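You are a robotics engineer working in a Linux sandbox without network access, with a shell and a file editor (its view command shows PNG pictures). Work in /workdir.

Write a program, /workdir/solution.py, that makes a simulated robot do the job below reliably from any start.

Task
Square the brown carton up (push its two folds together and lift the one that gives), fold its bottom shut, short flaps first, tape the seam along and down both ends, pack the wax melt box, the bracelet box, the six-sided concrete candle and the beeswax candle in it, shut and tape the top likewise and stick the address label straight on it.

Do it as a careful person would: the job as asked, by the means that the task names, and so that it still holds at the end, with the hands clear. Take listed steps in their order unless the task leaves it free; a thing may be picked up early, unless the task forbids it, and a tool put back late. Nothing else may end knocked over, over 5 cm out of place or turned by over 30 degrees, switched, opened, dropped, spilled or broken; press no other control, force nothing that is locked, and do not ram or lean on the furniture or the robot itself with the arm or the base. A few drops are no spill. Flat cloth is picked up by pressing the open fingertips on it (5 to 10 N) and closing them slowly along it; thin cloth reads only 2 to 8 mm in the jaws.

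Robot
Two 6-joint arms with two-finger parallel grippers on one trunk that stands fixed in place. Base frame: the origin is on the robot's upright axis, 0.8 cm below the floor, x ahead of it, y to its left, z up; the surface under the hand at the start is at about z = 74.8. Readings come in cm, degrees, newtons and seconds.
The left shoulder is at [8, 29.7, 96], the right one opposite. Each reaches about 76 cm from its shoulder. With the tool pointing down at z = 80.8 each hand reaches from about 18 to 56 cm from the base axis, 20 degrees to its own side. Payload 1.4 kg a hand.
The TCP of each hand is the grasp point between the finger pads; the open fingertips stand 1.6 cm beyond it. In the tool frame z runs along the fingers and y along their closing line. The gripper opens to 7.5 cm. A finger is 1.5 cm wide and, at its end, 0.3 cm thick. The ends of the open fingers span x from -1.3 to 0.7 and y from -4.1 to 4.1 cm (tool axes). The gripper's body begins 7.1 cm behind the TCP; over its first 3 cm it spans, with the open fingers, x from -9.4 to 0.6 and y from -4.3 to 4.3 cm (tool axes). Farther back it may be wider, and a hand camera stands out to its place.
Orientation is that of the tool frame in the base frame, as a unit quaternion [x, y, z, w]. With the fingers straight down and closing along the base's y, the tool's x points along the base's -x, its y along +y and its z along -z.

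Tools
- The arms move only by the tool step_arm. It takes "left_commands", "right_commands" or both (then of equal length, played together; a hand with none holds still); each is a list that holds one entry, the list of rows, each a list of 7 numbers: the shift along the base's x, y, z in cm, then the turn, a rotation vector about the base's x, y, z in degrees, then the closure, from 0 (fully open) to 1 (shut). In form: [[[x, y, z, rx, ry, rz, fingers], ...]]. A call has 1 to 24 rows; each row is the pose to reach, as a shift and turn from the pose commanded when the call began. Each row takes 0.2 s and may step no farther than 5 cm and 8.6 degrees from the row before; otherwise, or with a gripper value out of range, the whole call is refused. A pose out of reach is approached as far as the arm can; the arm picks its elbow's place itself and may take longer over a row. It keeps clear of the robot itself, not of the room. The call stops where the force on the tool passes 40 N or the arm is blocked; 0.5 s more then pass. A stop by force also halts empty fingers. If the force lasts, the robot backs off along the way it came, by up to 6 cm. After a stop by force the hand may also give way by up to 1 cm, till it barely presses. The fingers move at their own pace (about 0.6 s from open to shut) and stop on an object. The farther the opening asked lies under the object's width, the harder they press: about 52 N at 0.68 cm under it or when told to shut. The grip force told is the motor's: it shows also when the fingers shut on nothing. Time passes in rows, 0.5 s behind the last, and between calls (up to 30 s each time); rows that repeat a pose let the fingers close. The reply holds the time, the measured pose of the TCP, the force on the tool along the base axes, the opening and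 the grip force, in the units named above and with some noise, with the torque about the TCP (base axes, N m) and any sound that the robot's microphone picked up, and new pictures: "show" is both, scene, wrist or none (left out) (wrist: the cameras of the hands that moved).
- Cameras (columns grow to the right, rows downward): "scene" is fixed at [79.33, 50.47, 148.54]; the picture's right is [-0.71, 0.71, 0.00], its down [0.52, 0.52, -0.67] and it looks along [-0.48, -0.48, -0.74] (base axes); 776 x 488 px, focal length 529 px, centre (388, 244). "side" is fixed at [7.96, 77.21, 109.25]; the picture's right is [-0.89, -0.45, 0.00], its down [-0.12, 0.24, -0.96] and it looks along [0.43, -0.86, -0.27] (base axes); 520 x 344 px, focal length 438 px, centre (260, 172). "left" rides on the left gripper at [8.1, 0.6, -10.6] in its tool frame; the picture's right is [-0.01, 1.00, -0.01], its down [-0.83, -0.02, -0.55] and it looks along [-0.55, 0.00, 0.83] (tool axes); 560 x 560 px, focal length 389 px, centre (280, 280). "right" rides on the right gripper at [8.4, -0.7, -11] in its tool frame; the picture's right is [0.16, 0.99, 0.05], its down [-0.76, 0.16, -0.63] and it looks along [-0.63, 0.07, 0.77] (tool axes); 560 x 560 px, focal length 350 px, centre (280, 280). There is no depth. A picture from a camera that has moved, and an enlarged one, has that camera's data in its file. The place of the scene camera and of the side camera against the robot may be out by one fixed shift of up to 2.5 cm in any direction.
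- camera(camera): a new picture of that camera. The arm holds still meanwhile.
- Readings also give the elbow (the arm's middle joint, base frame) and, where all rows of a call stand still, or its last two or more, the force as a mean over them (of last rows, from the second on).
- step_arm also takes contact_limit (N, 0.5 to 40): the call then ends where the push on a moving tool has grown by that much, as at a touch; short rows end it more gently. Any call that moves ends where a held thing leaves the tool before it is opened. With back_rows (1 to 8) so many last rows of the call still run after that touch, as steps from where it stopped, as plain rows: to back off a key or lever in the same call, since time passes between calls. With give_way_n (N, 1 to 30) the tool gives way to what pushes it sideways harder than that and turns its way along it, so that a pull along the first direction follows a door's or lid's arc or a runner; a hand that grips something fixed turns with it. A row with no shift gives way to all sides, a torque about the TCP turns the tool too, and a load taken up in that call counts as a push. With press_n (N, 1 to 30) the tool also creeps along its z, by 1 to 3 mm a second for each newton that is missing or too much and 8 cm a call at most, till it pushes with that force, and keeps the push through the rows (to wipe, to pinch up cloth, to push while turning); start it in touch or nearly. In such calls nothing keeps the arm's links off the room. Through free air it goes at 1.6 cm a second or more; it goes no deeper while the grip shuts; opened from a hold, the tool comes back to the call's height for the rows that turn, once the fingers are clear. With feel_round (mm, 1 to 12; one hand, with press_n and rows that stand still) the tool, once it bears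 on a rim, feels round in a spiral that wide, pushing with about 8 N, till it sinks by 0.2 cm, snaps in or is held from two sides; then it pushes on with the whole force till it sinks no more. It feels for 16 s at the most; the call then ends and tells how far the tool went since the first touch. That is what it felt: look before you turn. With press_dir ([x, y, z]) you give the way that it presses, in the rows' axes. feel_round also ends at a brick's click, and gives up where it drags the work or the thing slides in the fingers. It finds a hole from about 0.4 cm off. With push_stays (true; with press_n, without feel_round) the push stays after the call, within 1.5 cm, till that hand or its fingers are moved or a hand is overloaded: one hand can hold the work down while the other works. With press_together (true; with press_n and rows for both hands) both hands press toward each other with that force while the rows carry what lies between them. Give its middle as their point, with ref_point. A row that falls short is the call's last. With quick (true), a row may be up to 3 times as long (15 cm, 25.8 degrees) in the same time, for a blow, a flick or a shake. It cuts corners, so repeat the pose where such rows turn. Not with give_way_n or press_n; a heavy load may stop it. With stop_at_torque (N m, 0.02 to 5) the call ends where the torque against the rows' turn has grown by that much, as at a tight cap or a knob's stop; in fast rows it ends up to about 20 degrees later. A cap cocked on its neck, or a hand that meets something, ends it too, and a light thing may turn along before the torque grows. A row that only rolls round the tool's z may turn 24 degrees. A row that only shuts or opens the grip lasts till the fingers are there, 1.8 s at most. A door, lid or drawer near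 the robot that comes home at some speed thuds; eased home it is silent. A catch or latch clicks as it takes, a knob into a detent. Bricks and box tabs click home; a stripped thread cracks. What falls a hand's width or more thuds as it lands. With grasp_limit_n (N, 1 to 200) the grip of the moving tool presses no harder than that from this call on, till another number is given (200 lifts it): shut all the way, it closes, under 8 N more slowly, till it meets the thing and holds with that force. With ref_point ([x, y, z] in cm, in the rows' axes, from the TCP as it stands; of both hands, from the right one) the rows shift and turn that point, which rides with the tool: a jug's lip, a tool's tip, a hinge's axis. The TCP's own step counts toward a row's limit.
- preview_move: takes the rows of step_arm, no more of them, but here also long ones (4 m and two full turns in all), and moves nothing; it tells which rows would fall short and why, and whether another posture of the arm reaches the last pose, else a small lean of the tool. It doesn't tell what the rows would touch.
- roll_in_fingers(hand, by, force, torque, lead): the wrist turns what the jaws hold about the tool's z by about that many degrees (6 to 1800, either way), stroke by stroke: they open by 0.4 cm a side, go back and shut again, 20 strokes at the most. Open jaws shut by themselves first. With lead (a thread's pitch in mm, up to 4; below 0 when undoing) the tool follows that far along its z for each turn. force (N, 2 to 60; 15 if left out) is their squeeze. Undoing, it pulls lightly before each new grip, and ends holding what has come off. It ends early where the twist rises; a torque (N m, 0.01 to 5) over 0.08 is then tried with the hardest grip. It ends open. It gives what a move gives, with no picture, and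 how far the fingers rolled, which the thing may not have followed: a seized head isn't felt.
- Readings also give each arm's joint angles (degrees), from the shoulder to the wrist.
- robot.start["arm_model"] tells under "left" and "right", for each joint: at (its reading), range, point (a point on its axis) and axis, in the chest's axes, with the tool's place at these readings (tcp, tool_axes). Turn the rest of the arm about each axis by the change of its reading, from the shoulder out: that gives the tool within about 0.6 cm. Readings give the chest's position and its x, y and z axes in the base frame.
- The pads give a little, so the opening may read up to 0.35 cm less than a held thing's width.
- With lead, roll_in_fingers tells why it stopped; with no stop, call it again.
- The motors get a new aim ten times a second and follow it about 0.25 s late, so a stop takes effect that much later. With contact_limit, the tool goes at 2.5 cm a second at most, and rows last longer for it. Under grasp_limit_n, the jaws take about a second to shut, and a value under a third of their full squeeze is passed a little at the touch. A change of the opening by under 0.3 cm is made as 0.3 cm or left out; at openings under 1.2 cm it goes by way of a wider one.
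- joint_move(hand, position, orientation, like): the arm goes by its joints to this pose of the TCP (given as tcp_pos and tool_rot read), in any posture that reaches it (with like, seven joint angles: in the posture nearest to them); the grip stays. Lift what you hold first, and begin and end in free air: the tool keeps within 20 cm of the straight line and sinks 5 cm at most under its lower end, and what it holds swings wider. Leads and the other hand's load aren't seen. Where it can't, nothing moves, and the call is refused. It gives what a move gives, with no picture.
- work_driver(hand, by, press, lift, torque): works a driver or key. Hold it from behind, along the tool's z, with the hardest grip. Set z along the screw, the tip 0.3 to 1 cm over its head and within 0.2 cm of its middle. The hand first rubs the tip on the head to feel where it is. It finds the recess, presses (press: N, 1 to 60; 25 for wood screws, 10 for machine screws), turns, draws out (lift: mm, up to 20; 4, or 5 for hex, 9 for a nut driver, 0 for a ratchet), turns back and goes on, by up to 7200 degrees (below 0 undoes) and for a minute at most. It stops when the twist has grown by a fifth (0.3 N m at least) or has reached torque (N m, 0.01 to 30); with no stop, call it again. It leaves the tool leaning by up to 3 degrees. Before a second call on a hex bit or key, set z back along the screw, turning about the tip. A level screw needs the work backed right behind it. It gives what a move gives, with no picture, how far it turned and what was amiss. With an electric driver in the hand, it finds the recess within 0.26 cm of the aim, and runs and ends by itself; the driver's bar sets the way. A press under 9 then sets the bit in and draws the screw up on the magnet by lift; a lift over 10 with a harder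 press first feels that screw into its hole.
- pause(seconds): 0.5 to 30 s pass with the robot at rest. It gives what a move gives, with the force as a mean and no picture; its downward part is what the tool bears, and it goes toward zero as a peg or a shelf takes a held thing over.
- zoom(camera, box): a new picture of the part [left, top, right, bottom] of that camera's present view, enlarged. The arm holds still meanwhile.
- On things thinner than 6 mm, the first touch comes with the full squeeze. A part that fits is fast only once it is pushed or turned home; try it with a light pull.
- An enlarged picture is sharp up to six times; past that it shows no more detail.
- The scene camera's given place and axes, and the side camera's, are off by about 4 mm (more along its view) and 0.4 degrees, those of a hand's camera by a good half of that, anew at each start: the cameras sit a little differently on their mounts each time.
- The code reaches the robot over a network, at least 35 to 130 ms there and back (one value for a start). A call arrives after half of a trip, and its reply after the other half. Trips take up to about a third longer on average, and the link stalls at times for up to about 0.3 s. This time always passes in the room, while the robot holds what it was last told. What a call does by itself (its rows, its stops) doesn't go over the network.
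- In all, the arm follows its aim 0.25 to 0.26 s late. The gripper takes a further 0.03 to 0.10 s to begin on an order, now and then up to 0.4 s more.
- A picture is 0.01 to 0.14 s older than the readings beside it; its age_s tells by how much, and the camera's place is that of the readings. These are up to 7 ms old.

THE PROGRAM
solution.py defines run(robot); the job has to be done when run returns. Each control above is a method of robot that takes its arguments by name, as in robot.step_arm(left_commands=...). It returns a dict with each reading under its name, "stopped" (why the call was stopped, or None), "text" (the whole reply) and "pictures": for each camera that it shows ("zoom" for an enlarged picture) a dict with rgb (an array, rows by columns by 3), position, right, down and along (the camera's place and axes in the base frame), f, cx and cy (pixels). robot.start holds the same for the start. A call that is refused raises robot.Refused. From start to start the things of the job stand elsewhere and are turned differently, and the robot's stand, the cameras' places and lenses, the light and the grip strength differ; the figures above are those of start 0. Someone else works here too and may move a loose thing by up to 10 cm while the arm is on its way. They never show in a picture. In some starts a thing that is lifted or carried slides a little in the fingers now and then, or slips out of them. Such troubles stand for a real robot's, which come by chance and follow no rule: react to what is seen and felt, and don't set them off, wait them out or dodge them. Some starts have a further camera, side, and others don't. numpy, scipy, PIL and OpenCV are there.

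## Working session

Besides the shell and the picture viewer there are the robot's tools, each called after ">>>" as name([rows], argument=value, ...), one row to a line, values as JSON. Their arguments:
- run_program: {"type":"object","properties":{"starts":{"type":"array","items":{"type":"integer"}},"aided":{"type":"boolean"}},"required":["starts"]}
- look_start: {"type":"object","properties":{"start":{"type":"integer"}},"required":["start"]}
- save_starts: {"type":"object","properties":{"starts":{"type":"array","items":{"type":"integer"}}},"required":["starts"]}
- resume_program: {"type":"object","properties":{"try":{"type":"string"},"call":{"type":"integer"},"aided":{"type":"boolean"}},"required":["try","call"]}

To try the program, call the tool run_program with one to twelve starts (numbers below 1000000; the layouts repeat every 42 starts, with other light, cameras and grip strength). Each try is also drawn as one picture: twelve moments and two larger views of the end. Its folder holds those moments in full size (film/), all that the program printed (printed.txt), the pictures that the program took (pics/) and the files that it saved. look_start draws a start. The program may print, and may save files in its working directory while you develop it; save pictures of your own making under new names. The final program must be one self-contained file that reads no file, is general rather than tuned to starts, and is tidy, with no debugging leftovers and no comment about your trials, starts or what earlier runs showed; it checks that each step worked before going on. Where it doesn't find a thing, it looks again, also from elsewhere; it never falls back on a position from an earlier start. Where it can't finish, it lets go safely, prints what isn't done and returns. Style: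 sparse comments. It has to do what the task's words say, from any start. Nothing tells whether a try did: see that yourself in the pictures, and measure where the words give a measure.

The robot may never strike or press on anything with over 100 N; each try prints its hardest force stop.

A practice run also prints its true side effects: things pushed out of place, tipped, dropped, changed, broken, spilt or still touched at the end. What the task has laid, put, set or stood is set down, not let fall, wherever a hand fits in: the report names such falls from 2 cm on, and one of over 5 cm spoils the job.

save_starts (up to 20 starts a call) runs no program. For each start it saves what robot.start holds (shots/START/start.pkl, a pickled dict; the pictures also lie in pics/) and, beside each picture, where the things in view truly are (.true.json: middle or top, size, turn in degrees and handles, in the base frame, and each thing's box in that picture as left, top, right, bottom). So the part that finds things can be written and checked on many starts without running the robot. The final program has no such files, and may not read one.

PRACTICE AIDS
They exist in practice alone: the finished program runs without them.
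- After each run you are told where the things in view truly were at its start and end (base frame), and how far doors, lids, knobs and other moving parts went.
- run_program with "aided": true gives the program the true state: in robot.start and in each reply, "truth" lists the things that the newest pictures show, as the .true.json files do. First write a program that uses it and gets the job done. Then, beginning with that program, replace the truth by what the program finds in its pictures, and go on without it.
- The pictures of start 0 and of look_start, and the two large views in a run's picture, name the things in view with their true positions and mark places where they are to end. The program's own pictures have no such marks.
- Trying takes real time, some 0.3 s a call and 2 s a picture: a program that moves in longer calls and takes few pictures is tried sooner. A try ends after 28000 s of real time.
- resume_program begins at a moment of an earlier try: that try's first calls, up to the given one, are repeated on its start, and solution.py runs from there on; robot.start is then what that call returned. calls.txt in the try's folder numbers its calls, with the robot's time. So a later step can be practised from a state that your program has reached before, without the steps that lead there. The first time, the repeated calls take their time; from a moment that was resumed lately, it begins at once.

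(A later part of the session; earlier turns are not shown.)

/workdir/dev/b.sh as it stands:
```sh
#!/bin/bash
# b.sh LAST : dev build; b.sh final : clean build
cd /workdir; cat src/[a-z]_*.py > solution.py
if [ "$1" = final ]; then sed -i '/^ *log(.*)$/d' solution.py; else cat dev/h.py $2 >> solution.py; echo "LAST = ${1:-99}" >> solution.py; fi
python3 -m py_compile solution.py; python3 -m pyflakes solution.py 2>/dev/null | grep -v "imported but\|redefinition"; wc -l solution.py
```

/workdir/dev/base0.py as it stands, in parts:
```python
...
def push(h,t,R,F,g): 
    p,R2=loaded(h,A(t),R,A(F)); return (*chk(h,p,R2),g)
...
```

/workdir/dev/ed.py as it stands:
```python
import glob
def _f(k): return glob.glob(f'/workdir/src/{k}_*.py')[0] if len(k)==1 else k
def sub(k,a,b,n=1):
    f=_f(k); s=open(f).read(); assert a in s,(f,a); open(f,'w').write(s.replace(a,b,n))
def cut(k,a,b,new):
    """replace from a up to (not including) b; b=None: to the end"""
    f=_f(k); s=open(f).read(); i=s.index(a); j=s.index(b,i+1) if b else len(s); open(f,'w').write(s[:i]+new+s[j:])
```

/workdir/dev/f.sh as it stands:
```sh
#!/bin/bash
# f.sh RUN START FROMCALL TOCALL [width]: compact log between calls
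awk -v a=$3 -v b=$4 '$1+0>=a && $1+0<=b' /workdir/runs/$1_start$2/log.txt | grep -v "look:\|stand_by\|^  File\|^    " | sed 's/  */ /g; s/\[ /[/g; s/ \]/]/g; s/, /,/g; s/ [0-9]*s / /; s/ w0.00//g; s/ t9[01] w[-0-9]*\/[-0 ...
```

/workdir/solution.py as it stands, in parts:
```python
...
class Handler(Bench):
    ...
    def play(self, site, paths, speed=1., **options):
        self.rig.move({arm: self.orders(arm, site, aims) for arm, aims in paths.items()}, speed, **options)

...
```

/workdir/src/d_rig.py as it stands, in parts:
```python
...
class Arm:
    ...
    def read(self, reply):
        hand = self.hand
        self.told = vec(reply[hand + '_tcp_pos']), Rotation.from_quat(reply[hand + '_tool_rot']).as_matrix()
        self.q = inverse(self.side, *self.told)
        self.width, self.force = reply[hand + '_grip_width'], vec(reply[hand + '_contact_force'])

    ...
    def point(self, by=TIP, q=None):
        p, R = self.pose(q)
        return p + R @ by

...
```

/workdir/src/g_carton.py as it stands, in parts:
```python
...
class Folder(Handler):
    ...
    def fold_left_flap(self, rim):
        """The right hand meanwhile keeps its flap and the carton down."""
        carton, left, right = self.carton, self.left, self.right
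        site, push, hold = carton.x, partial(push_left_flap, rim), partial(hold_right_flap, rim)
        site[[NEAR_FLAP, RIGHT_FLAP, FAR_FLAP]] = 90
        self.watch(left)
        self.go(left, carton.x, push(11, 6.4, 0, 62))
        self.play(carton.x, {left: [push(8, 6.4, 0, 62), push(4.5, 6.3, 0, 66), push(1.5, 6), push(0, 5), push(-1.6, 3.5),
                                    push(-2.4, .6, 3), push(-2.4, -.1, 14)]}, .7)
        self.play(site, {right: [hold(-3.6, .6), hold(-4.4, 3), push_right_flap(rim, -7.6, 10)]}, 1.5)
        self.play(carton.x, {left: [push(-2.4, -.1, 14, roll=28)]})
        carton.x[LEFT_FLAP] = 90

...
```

```bash
cd /workdir && cat > /tmp/e.py <<'E'
exec(open('/workdir/dev/ed.py').read())
cut('g','''        self.play(carton.x, {left: [push(8, 6.4, 0, 62)''','''        self.play(site, {right: [hold(-3.6, .6), hold(-4.4, 3)''','''        anchor = right.point()
        self.play(carton.x, {left: [push(8, 6.4, 0, 62), push(4.5, 6.3, 0, 66), push(1.5, 6), push(0, 5), push(-1.6, 3.5)]}, .7)
        slid = np.pad(1.2 * (right.point() - anchor)[:2], (0, len(site) - 2))
        site, carton.x = site + slid, carton.x + slid
        self.play(carton.x, {left: [push(-2, 2), push(-2.4, .6, 3), push(-2.4, -.1, 14)]}, .7)
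''')
E
python3 /tmp/e.py; dev/f.sh 080 45 352 400 150 | grep -v "withdraw\|release\|put:\|settle\|lower_into"| sed 's/ C\[.*//' | head -50; echo; dev/f.sh 080 57 368 398 150 | grep -v "withdraw\|release\|put:\|settle\|lower_into"| sed 's/ C\[.*//'; echo; dev/f.sh 080 59 418 437 150 | sed 's/ C\[.*//'
```

```text
352 coax:1324 L[74.3 26.7 80.6] F[-2 2 3] m14
353 coax:1325 L[69.9 27.7 81.] F[-2 0 -3] m20
356 see wax melt box 0.74 [64.3 30.52 75.03 255.96 0. 0. 0.93] ERR[-0.4 -0.2 0.2] -0 k0.98
356 shift wax melt box [40. 32. 75.03 240.] flaw 5.7 price 0.1 [13. 4. 9. 9.] -15.0 10.0
356 coax 0.0 90.0 -0.25 40.0 0.0 0.0 -255.44845508891595
357 coax:1324 L[69.1 27.4 80.6] F[1 0 3] m21
358 coax:1325 L[64.7 28.4 80.9] F[2 0 -3] m30
361 see wax melt box 0.7 [61.44 32.24 75.03 416.42 0. 0. 0.93] ERR[-0.5 0.1 0.2] 0 k0.98
361 shift wax melt box [40. 32. 75.03 60.] flaw 13.4 price 0.1 [40. 40. 16. 19.] 50.0 0.0
361 coax 0.042784325261635565 270.0 -0.25 30.0 0.0 -30.0 -414.10970915325873
362 coax:1324 L[64.8 27.4 80.4] F[-1 -1 2] m28
363 coax:1325 L[61. 30.1 81.] F[2 0 -4] m31
366 see wax melt box 0.65 [59.38 34.73 75.03 403.02 0. 0. 0.93] ERR[-0.6 0.2 0.2] 2 k0.98
366 shift wax melt box [40. 32. 75.03 75.] flaw 3.0 price 0.1 [30. 23. 32. 36.] 20.0 0.0
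366 coax 9.407972956555 270.0 -0.25 50.0 0.0 0.0 -397.951575522477
366 !!TROUBLE the wax melt box is out of reach
371 watch 0.65 [45.5 8.3 75. 63.8 91.8 0.3 -65.5 0.8 -62.9 90.] ERR[-0.4 -0.1 0.3] -0
375 see wax melt box 0.59 [59.61 34.68 75.03 401.58 0. 0. 0.93] ERR[-0.4 0.2 0.2] 1 k0.98
375 pack wax melt box [5.81 0.5 0.7 180.] flaw 5.5 pick 5.7 [23. 23. 23. 21.] [-0.46 0.34 0.51 1.44] 15.0 0.0 0.0 6.0 16.5
376 pick:1190 L[59.3 34.5 81.6] F[-14 0 0] w6.89 m8
377 see wax melt box 0.72 [59.75 34.31 75.03 401.71 0. 0. 0.93] ERR[-0.2 -0.2 0.2] 1 k0.98
377 see wax melt box 0.72 [59.73 34.4 75.03 401.64 0. 0. 0.93] ERR[-0.3 -0.1 0.2] 1 k0.98
378 pick:1194 L[59.3 34.4 77.2] F[-9 -1 16] w6.89 m11
379 take:1163 L[59.9 34.4 76.9] F[-4 0 12] m16
380 take:1165 L[59.8 34.7 76.9] F[5 3 14] w6.80 m16
380 !!TROUBLE the wax melt box is not in the fingers
386 watch 0.65 [45.5 7.8 75. 64.5 92. -0.2 -65.4 1.1 -61.4 90.] ERR[-0.3 -0.1 0.3] 1
390 see wax melt box 0.69 [63.69 30.67 75.03 402.39 0. 0. 0.93] ERR[-0.5 0.1 0.2] 0 k0.98
390 pack wax melt box [5.81 -0.5 0.7 0.] flaw 0.3 pick 23.9 [35. 35. 35. 31.] [0.86 0.87 0.88 1.85] 0.0 2.635653873889603 0.0 11.0 17.0
391 pick:1190 L[62.1 29.3 81.7] F[-13 2 0] w6.83 m-1
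392 see wax melt box 0.73 [64.28 30.33 75.03 401.52 0. 0. 0.93] ERR[0.1 -0.3 0.2] -0 k0.98
392 see wax melt box 0.73 [64.11 30.44 75.03 401.64 0. 0. 0.93] ERR[-0.1 -0.2 0.2] -0 k0.98
393 pick:1194 L[62. 29.1 76.4] F[0 0 4] w6.86 m-1
394 take:1163 L[62.5 28.9 76.3] F[8 0 5] w5.24 m-1
395 pick:1197 L[62.3 29. 81.6] F[-1 -1 -4] w4.87 m-2
396 pack_one:2103 L[47.3 10.8 88.7] F[-6 5 -1] w4.87 m4
397 watch 0.65 [44.4 6.5 75. 64.4 92.1 1.1 -64.8 0.3 -60.6 90.] ERR[-0.5 -0.3 0.3] 0
398 pack_one:2103 L[46.2 9.5 88.3] F[6 -5 0] w4.87 m13
399 watch 0.64 [44.4 6.5 75. 64.5 92. 1. -64.9 0.2 -60.4 90.] ERR[-0.5 -0.3 0.3] 0
400 inhand wax melt box 0.67 [0.1 -0.1 -1.2 0. -11.9 0.4] ERR[-0.5 -0.1 0.2] 26 k0.98

382 concrete candle 0.65 [59.07 19.87 74.03 82.06 0. 0. 1.] ERR[0.2 -0. 0.1] 0 k1.00
382 shift concrete candle [50. 38. 74.03 120.] flaw 12.9 price 0.1 [45. 41. 52. 53.] 30.0 0.0
382 coax 4.1287348524741 210.0 0.25 60.0 -60.0 60.0 -92.87141959831364
382 !!TROUBLE the concrete candle is out of reach
387 watch 0.64 [45.6 9.4 74. 68.6 90.4 0.5 -68.5 2.4 -68.5 90.] ERR[0.5 -0.1 0.2] 1
391 see concrete candle 0.63 [59.22 20.11 74.03 82.37 0. 0. 1.] ERR[0.3 0.2 0.1] 0 k1.00
391 pack concrete candle [-6.91 -1.8 0.7 -300.] flaw 7.5 pick 15.6 [6. 6. 6. 6.] [-0.7 1.44 1.81 2.22] 15.0 0.0 0.0 -11.0 5.1
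392 pick:1190 L[59.3 19.6 82.1] F[-11 2 0] w7.02 m-1
393 see concrete candle 0.0 [59.22 20.11 74.03 82.37 0. 0. 1.] ERR[0.3 0.2 0.1] 0 k1.00
396 see concrete candle 0.26 [54.41 7.06 76.53 248.2 0. 90. 1.] ERR[-6.5 -12. 0.4] -14 k1.00

419 see bracelet box 0.79 [45.39 18. 76.85 68.04 0. 0. 0.93] ERR[1.4 -0.4 -0.1] -1 k0.98
419 packed [6.77 -0.33 3.18 0.7] [6.19 -0.59 3.18 0.]
422 see concrete candle 0.69 [45.57 42.29 73.67 59.98 0. 0. 0.97] ERR[1.3 -0.2 -0.1] -0 k0.99
422 pack concrete candle [-7. -1.8 0.7 0.] flaw 0.0 pick 0.0 [19. 19. 19. 19.] [1.25 1.88 1.75 1.99] -5.0 0.0 0.0 -11.0 6.4
423 pick:1190 L[45.3 42.3 81.5] F[-8 -4 1] w6.84 m15
424 see concrete candle 0.72 [45.5 42.28 73.67 59.68 0. 0. 0.97] ERR[1.2 -0.2 -0.1] -0 k0.99
424 see concrete candle 0.74 [45.52 42.3 73.67 59.76 0. 0. 0.97] ERR[1.2 -0.2 -0.1] -0 k0.99
425 pick:1194 L[45.2 42.1 76.1] F[0 0 2] w6.84 m18
426 take:1163 L[45.1 42. 75.8] F[6 2 -2] m24
427 take:1165 L[45.1 42. 75.8] F[6 3 -2] w6.87 m24
427 !!TROUBLE the concrete candle is not in the fingers
428 withdraw:2258 L[45.1 42. 84.4] F[0 1 -3] w6.87 m9
433 watch 0.61 [42.9 12. 73.7 68.4 92.6 0.7 -65.5 5.2 -61.7 90.] ERR[1.5 -0.4 0.1] -1
437 see concrete candle 0.69 [48.85 35.74 73.67 71.72 0. 0. 0.97] ERR[1.1 -0.3 -0.1] -0 k0.99
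437 pack concrete candle [-7. -1.8 0.7 -300.] flaw 0.1 pick 0.0 [16. 16. 16. 16.] [1.04 1.85 1.68 1.94] 0.0 0.0 0.0 -11.0 6.1
```

```bash
cd /workdir && dev/b.sh && timeout 550 python3 dev/t5.py 3 2>&1 | tail -12 | cut -c1-200
```

```text
2417 solution.py
lag [ 0. -0.  0.]
site [49.   -2.   75.11 33.  ] flaw 0.0 cost 0.3 [27. 14. 49.] [58. 44. 17. 27. 31. 22. 17. 17. 16. 16. 13. 10. 24.]
  ! fold_left_flap 444 {'l': 22} gap -0.1
sounds ['ripriprip', 'ripripripripriprip', 'ripriprip']
strip 0.6 [0. 0. 0.] 0.0
label 0.0 25.0 12.0 1.0 2.8 [34. 33. 34. 23. 15. 25.] [4.   4.   4.   0.93 3.38 4.  ]
press 0.0 35.0 -90.0 20.0 [23. 37. 40.]
stuck 0.6 [-1.  -3.1 11.3] 0.0
stuck 0.6 [-1.  -3.1 11.3] 0.0
press 0.0 35.0 -30.0 0.0 [11. 24. 28.]
## gun [0. 0. 0. 0.]
10 884
```

```bash
cd /workdir && cat src/i_pack.py src/y_run.py
```

```text
# ---------------------------------------------------------------- packing and labelling

FLOOR = 2 * BOARD
SPREAD_FLAP = ((12, 0, 5.5), (0, 0, 5.5), (-20, 2, 5.5), (-45, 4, 5.3), (-70, 5, 5), (-95, 6, 4.5), (-110, 7, 4.3))
LABEL_SPOT = vec(-1, -3.1, 0)


def canted(good, grasp, rotvec):
    """The grasp as it sets the good down on one edge, which keeps the wrist off the long flaps."""
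    S = turn(rotvec)
    return grasp._replace(point=dot(S, grasp.point[..., None, :]) + good.width / 2 * sin(norm(rotvec, axis=-1))[..., None] * Z,
                          R=S @ grasp.R)


def pinch_label(azimuth, dip, flip):
    """Level jaws on the free end of the label, at the corner that they come from."""
    z = toward(azimuth) * cos(dip)[..., None] - np.multiply.outer(sin(dip), Z)
    point = -5.6 * X - np.multiply.outer(np.clip(azimuth / 13, -2.6, 2.6), Y)
    return Aim(point, frame(z, np.multiply.outer(flip, Z)), by=ZERO)


def lay_label(azimuth, flip, top, height):
    """The label's far end comes to the carton first, and both its sides are level."""
    level = pinch_label(azimuth, 0 * azimuth, flip)
    return level._replace(point=level.point + LABEL_SPOT + np.multiply.outer(top + height, Z),
                          R=turn(np.multiply.outer(6.5 * height, Y)) @ level.R)


def press_label(top, R, x, z, down=0.):
    return Aim(LABEL_SPOT + vec(x, 0, top + z), R, 1, -down * Z)


class Packer(Taper):
    def packing_site(self):
        sites = self.sites(range(36, 52), range(-4, 13), range(40, 86, 5))
        aims = {arm: [push_short_flap(arm.side, TALL, *stage) for stage in ((-110, 0, 4.3, -1), (-85, 0, 9.5), (100, 0, 4.3))]
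                for arm in self.rig.arms}
        aims[self.right] += [pinch_right_flap(TALL), above(pinch_right_flap(TALL), 5)]
        aims[self.left] += [Aim(vec(5 * end, 0, z), leaning(-12, 90 + 90 * end, 90 + 90 * end)) for end in (-1, 1) for z in (2, 19)]
        cost = norm((sites - vec(44, 2, self.level, 45)) / vec(10, 10, 1, 30), axis=1)
        flared = seen_from_base(sites[:, None], Aim(FOOTPRINT * (1.7, 1, 0), np.eye(3))).point
        cost += sum(lack(norm(flared - good.x[:3], axis=-1).min(1), 7) for good in self.goods) / 3
        return self.choose_site(sites, cost, FOOTPRINT, aims)

    def open_top(self):
        """Bends the short flaps outward, which leaves room for the hand."""
        carton, arms = self.carton, self.rig.arms
        self.watch(*arms)
        self.carry(self.packing_site())

        def both(*stages):
            return {arm: [push_short_flap(arm.side, TALL, *stage, -1) for stage in stages] for arm in arms}

        for _ in range(3):
            for arm, (aim,) in both((9, 0, 10)).items():
                self.go(arm, carton.x, aim)
            self.play(carton.x, both(*SPREAD_FLAP), .7)
            self.rig.wait(6)
            self.play(carton.x, both((-80, 0, 4.5), (-40, 0, 6), (-20, 0, 10)), 1.5)
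            carton.x[[NEAR_FLAP, FAR_FLAP]] = -60
            self.watch(*arms)
            if carton.x[[NEAR_FLAP, FAR_FLAP]].max() < -45:
                return
        raise Failed('the top flaps do not stay open')

    def slot(self, good):
        """The boxes go on each other at the far end, the concrete candle to the near end, the tall one between."""
        lower, upper, concrete, _ = self.goods
        furthest = LONG / 2 - .7 - good.length / 2
        if good is lower:
            return vec(furthest, -.5, FLOOR)
        if good is upper:
            return vec(min(furthest, lower.packed[0]), lower.packed[1], FLOOR + lower.height)
        if good is concrete:
            return vec(-furthest, -1.8, FLOOR)
        return vec((concrete.packed[0] + lower.packed[0]) / 2 - 1.3, 1.5, FLOOR)

    def plan_packing(self, good):
        """A grasp, the grasp once the good is lifted, the cant to set it down with, and its slot."""
        arm, box, tall = self.left, good.period == 180, good.height > good.length
        if good.x[5]:
            return self.restage(good)
        tilts, alongs = grid(range(-25, 16, 5), np.linspace(0, .33, 4) * good.length if box else [0])
        rolls, cants = grid(range(0, 360, good.period), (0, -10, 10) if box else [0])
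        up = grasp_on(good, *np.broadcast_arrays(tilts[:, None], rolls, cants, alongs[:, None]))
        q = postures(arm, good.x, [up, above(up, 6)])
        picks = lack(margin(q).min(-1), 10) + lack(self.rig.gap(arm, q, 7, self.screens(good)).min(-1), 1) + abs(cants) / 20
        g, way, x, y, lean = grid(range(len(tilts)), np.add.outer((0, 180), [0] if box else (0, -10, 10)),
                                  np.linspace(-.9, .9, 7) if tall else (0, -.3), (0, -.5, .5, -1, 1),
                                  [0] if tall else (0, -6, 6, -11, 11))
        g = g.astype(int)
        k, ideal = picks.argmin(1)[g], self.slot(good)
        slots = np.c_[ideal + np.c_[x * np.sign(ideal[0]), y, 0 * x], way - rolls[k]]
        leans = lean[:, None] * toward(rolls[k])
        down = canted(good, grasp_on(good, tilts[g], rolls[k], 0, alongs[g]), leans)
        sites = self.carton.site_of(slots)
        q = postures(arm, sites, [above(down, height) for height in (0, 4, 8, 12)])
        cost = picks.min(1)[g] + abs(y) / 4 + alongs[g] / 10 + abs(tilts[g]) / 100 + abs(lean) / 25
        cost += 2 * lack(self.room_for(good, sites, dots(self.screens(good, self.carton))), 1.8) if tall else abs(x)
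        best, flaw = self.rig.choose({arm: q}, cost, 1.3, opening=good.width + .6, shape=self.screens(good), alone=True)
        g, k = g[best], k[best]
        log('pack', good.name, slots[best], 'flaw %.1f pick %.1f' % (flaw, picks[g, k]), margin(q[best]).round(), self.rig.gap(arm, q[best], good.width + .6, self.screens(good), True), tilts[g], alongs[g], cants[k], lean[best], self.room_for(good, sites[best], dots(self.screens(good, self.carton))).round(1))
        if picks[g, k] + flaw > 3 and not good.restaged:
            return self.restage(good)
        return (*(grasp_on(good, tilts[g], rolls[k], cant, alongs[g]) for cant in (cants[k], 0)), leans[best], slots[best])

    def follow_carton(self):
        for good in self.goods:
            if good.packed is not None:
                good.x[:4] = self.carton.site_of(good.packed)

    def pack_one(self, good):
        carton, arm = self.carton, self.left
        _, grasp, lean, slot = self.pick(good, lambda: self.plan_packing(good))
        for _ in range(3):
            before = carton.x
            self.go(arm, carton.site_of(slot), above(grasp, 12.5 - slot[2]), .7)
            self.watch()
            if norm((carton.x - before)[:2]) < 1:
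                break
        grasp = canted(good, self.in_hand(good, grasp), lean)
        found = fit(standing_carton, carton.x, STANDING_SPREAD, [self.rig.view(arm)], .8, slack=.3)
        log('refine', found.evidence, found.x - carton.x, miss(carton, found.x))
        if found.evidence > .35:
            carton.x = found.x
        self.follow_carton()
        self.lower_into_slot(good, grasp, slot)

    def lower_into_slot(self, good, grasp, slot):
        """The low goods are drawn up to the end walls, to leave room for the tall one."""
        carton, arm = self.carton, self.left
        site, hover, low = carton.site_of(slot), above(grasp, 11.5 - slot[2]), above(grasp, .25)
        self.play(site, {arm: [hover]})
        track = self.settle(arm, site, hover)
        self.play(track, {arm: [low]}, contact_limit=22)
        log('lag', (arm.point(PAD) - seen_from_base(site, low).point) @ spin(carton.x[3]))
        if (arm.point(PAD) - seen_from_base(site, low).point)[2] > .8:
            self.play(track, {arm: [hover]}, 1.5)
            raise Failed(f'the {good.name} does not get down to its place')
        tuck = np.r_[.5 * np.sign(slot[0]) * toward(carton.x[3]), 0] * (good.height < good.length)
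        self.play(track + tuck, {arm: [low]})
        self.release(good, site + tuck, good.width + 1)
        good.packed = carton.slot_of(good.x)
        self.play(track, {arm: [hover]}, 1.5)
        if not self.recognise(good, [self.rig.view(arm), self.rig.look(arm, good.middle, 30, 75)], 3):
            raise Failed(f'the {good.name} is not where it was set down')
        good.packed = carton.slot_of(good.x)
        log('packed', good.packed, slot)

    def pack(self):
        self.rig.stand_by(self.right)
        for good in self.goods:
            if good.packed is None:
                self.pack_one(good)
        self.things = [thing for thing in self.things if thing not in self.goods]

    def fold_top_short_flaps(self):
        self.watch(*self.rig.arms)
        self.clear_long_flaps()
        if not any(self.bend_short_flaps(angle, 8) > 48 for angle in (100, 106, 110)):
            raise Failed('the short flaps do not stay folded')

    def plan_label(self, top):
        """The grasp on the label, and the aim that lays it."""
        arm, carton = self.right, self.carton
        azimuth, dip, flip, height = grid(range(-50, 61, 5), (8, 12, 16, 22), (1, -1), (1.6, 2.2, 2.8, 3.4))
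        grasp, lay = pinch_label(azimuth, dip, flip), lay_label(azimuth, flip, top, height)
        q = np.concatenate([postures(arm, self.feeder.x, [grasp, above(grasp, 0, 4), above(grasp, 8, 3)]),
                            postures(arm, carton.x, [lay, above(lay, 0, 7), above(lay, 6)])], 1)
        gaps = self.rig.gap(arm, q, 1.2, carton.shape, True)
        cost = (abs(azimuth - 25) / 60 + abs(dip - 12) / 12 + abs(height - 2) / 2
                + lack(gaps[:, :3].min(1), 1.5) + lack(gaps[:, 3:].min(1), .7))
        best, flaw = self.rig.choose({arm: q}, cost, 1.5, opening=2, shape=self.obstacles(self.feeder, carton), alone=True)
        log('label', flaw, azimuth[best], dip[best], flip[best], height[best], margin(q[best]).round(), gaps[best])
        return one_of(grasp, best), one_of(lay, best)

    def plan_pressing(self, top):
        """How the left fingers get at the label while the right ones hold it."""
        tilt, azimuth, roll = grid(range(20, 66, 5), range(-140, -19, 10), range(-60, 61, 20))
        R = leaning(tilt, azimuth, azimuth + roll)
        q = postures(self.left, self.carton.x, [press_label(top, R, x, z) for x, z in ((3, 5), (0, 2), (0, 0))])
        best, flaw = self.rig.choose({self.left: q}, abs(tilt - 35) / 80 + abs(roll) / 120, 1.5, opening=0,
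                                     shape=self.obstacles(self.carton))
        log('press', flaw, tilt[best], azimuth[best], roll[best], margin(q[best]).round())
        return partial(press_label, top, R[best])

    def label(self):
        rig, feeder, left, right = self.rig, self.feeder, self.left, self.right
        self.find(right, feeder)
        top = rim_height(self.carton.x) + BOARD
        grasp, lay = self.plan_label(top)
        self.go(right, feeder.x, above(grasp, 0, 4)._replace(grip=closure(2)))
        track = self.settle(right, feeder.x, above(grasp, 0, 4))
        self.play(track, {right: [grasp]})
        rig.grip(right, 1, 20)
        self.play(track, {right: [above(grasp, 2, 1)]}, .5)
        self.play(track, {right: [above(grasp, 8, 3)]})
        right.carry(upright([cuboid(-4, 5.7, -3.8, 3.8, 4, 8)], feeder.x))
        self.watch(left)
        rig.stand_by(left)
        site = self.carton.x
        self.go(right, site, above(lay, 6), .6)
        track = self.settle(right, site, above(lay, 6))
        self.play(track, {right: [lay]}, .6)
        right.let_go()
        press = self.plan_pressing(top)
        self.go(left, site, press(3.4, 5))
        self.play(site, {left: [press(3.4, 0), press(3.4, 0, 9)]}, .7, rest=4)
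        away = unit((lay.point - press(3.4, 0).point) * (X + Y))
        self.play(track, {right: [lay._replace(grip=.85)]}, rest=4)
        self.play(track, {right: [lay._replace(point=lay.point + far * away - low * Z) for far, low in ((3.5, .7), (6.5, 0))]}, .6)
        self.play(site, {left: [press(3.4, 2), press(0, 2), press(0, 0), press(0, 0, 8)]}, .7)
        self.play(site, {left: [press(0, 2), press(-4, 2), press(-4, 0), press(-4, 0, 8), press(-4, 5)]}, .7)
        rig.stand_by(right)
        self.find_label()

    def find_label(self):
        """Where the label lies on the carton."""
        views = self.watch(*self.rig.arms)
        spot = self.carton.site_of(np.r_[LABEL_SPOT + (rim_height(self.carton.x) + BOARD) * Z, 0])
        found = best_fit(label_shape, search(label_shape, spot, 5, range(-24, 25, 8), views), (1, 1, 0, 5), views)
        log('stuck', found.evidence, (found.x[:3] - self.carton.x[:3]) @ spin(spot[3]), found.x[3] - spot[3])
        if found.evidence < SURE:
            raise Failed('the label is not on the carton')
        return found.x

    def smooth_label(self):
        site, arm = self.find_label(), self.left
        self.rig.stand_by(self.right)
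        R = self.plan_pressing(site[2] - self.level)(0, 0).R
        spots = [vec(x, y, 0) for y in (1.8, -1.8) for x in np.sign(y) * vec(4.3, 0, -4.3)]
        self.go(arm, site, Aim(spots[0] + 4 * Z, R, 1))
        self.play(site, {arm: [Aim(spot + up * Z, R, 1, -down * Z) for spot in spots
                               for up, down in ((1.5, 0), (0, 0), (0, 10), (0, 10), (0, 10), (1.5, 0))]})
        self.rig.stand_by(arm)
        if abs(site[3] - self.carton.x[3]) > 6:
            print('The label is not quite straight.')


# ---------------------------------------------------------------- the job

ATTEMPTS = 6


class Job(Packer):
    STEPS = (('survey', 'finding the things'),
             ('make_room', 'making room for the carton'),
             ('square', 'squaring the carton'),
             ('stand', 'standing it bottom up'),
             ('fold_short_flaps', 'folding the short bottom flaps'),
             ('fold_long_flaps', 'folding the long bottom flaps'),
             ('take_gun', 'taking the tape gun'),
             ('tape', 'taping the bottom'),
             ('turn_over', 'turning the carton over'),
             ('open_top', 'opening its top'),
             ('pack', 'packing the goods'),
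             ('fold_top_short_flaps', 'folding the short top flaps'),
             ('fold_long_flaps', 'folding the long top flaps'),
             ('take_gun', 'taking the tape gun again'),
             ('tape', 'taping the top'),
             ('label', 'sticking the label on'),
             ('smooth_label', 'smoothing the label down'),
             ('put_gun_back', 'putting the tape gun back'))

    def withdraw(self, arm):
        p, R = arm.pose()
        back, up, ahead, aside = grid((0, 3, 6), (3, 6, 9, 12), (-3, 0, 3), (-3, 0, 3, 6, 9))
        shifts = np.c_[ahead, aside * arm.side, up] - np.outer(back, R[:, 2])
        q = arm.joints(p + shifts[:, None] * vec(.5, 1)[:, None], R, ZERO)
        cost = norm(shifts - 7 * Z + 3 * R[:, 2], axis=1) / 5 + 4 * lack(self.rig.other(arm).distance(*arm.balls(q)).min(1), 10)
        best, _ = self.rig.choose({arm: q}, cost)
        self.rig.move({arm: [arm.to(p + fraction * shifts[best], R, by=ZERO) for fraction in (0, .5, 1)]}, 1.5)

    def note_slip(self, thing):
        arm, carton = thing.held, self.carton
        carried = arm.point(arm.load.mean(0)) - corners(thing.shape).mean(0)
        self.release(thing, thing.x[:4] + np.r_[carried[:2], 0, 0], 4)
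        thing.upset = True
        if thing in self.goods and carton.model is standing_carton and carton.holds(thing.middle):
            thing.packed = carton.slot_of(thing.x)

    def back_off(self, *arms):
        """Frees the hands after a mishap."""
        for thing in self.things:
            if thing.held and (thing is self.carton or thing.held.width < thing.span - 1):
                self.note_slip(thing)
        for arm in sorted(arms, key=lambda arm: -arm.point()[2]):
            if self.rig.gap(arm, arm.q) < 2.5:
                with suppress(Failed):
                    self.withdraw(arm)
        for thing in self.things:
            if thing.held:
                self.put(thing, thing.x, thing.grasp)

    def recover(self, step):
        if step == 'take_gun':
            return self.back_off(self.right)
        self.back_off(*self.rig.arms)
        if step in ('survey', 'make_room', 'put_gun_back'):
            return
        if self.carton.model is lying_carton:
            self.watch_tube()
        elif self.carton.model is tumbling_carton:
            self.watch_tumbling()
        elif step == 'tape':
            self.prepare_to_tape_again()
        else:
            self.watch(*self.rig.arms)

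    def do(self, step):
        for attempt in range(ATTEMPTS):
            self.rig.attempt = min(attempt, 3)
            try:
                if attempt:
                    self.recover(step)
                return getattr(self, step)()
            except self.rig.troubles as trouble:
                log('!!TROUBLE', trouble)
                if attempt == ATTEMPTS - 1:
                    raise

    def give_up(self):
        for action in (partial(self.back_off, *self.rig.arms), *(partial(self.rig.stand_by, arm) for arm in self.rig.arms)):
            try:
                action()
            except self.rig.troubles as trouble:
                print('The hands may not be clear:', trouble)


def run(robot):
    job = Job(robot)
    for done, (step, _) in enumerate(job.STEPS):
        try:
            job.do(step)
        except job.rig.troubles as trouble:
            job.give_up()
            print(f'Stopped because {trouble}. Not done:', ', '.join(words for _, words in job.STEPS[done:]))
            return
    print('The carton is packed, taped and labelled.')
```

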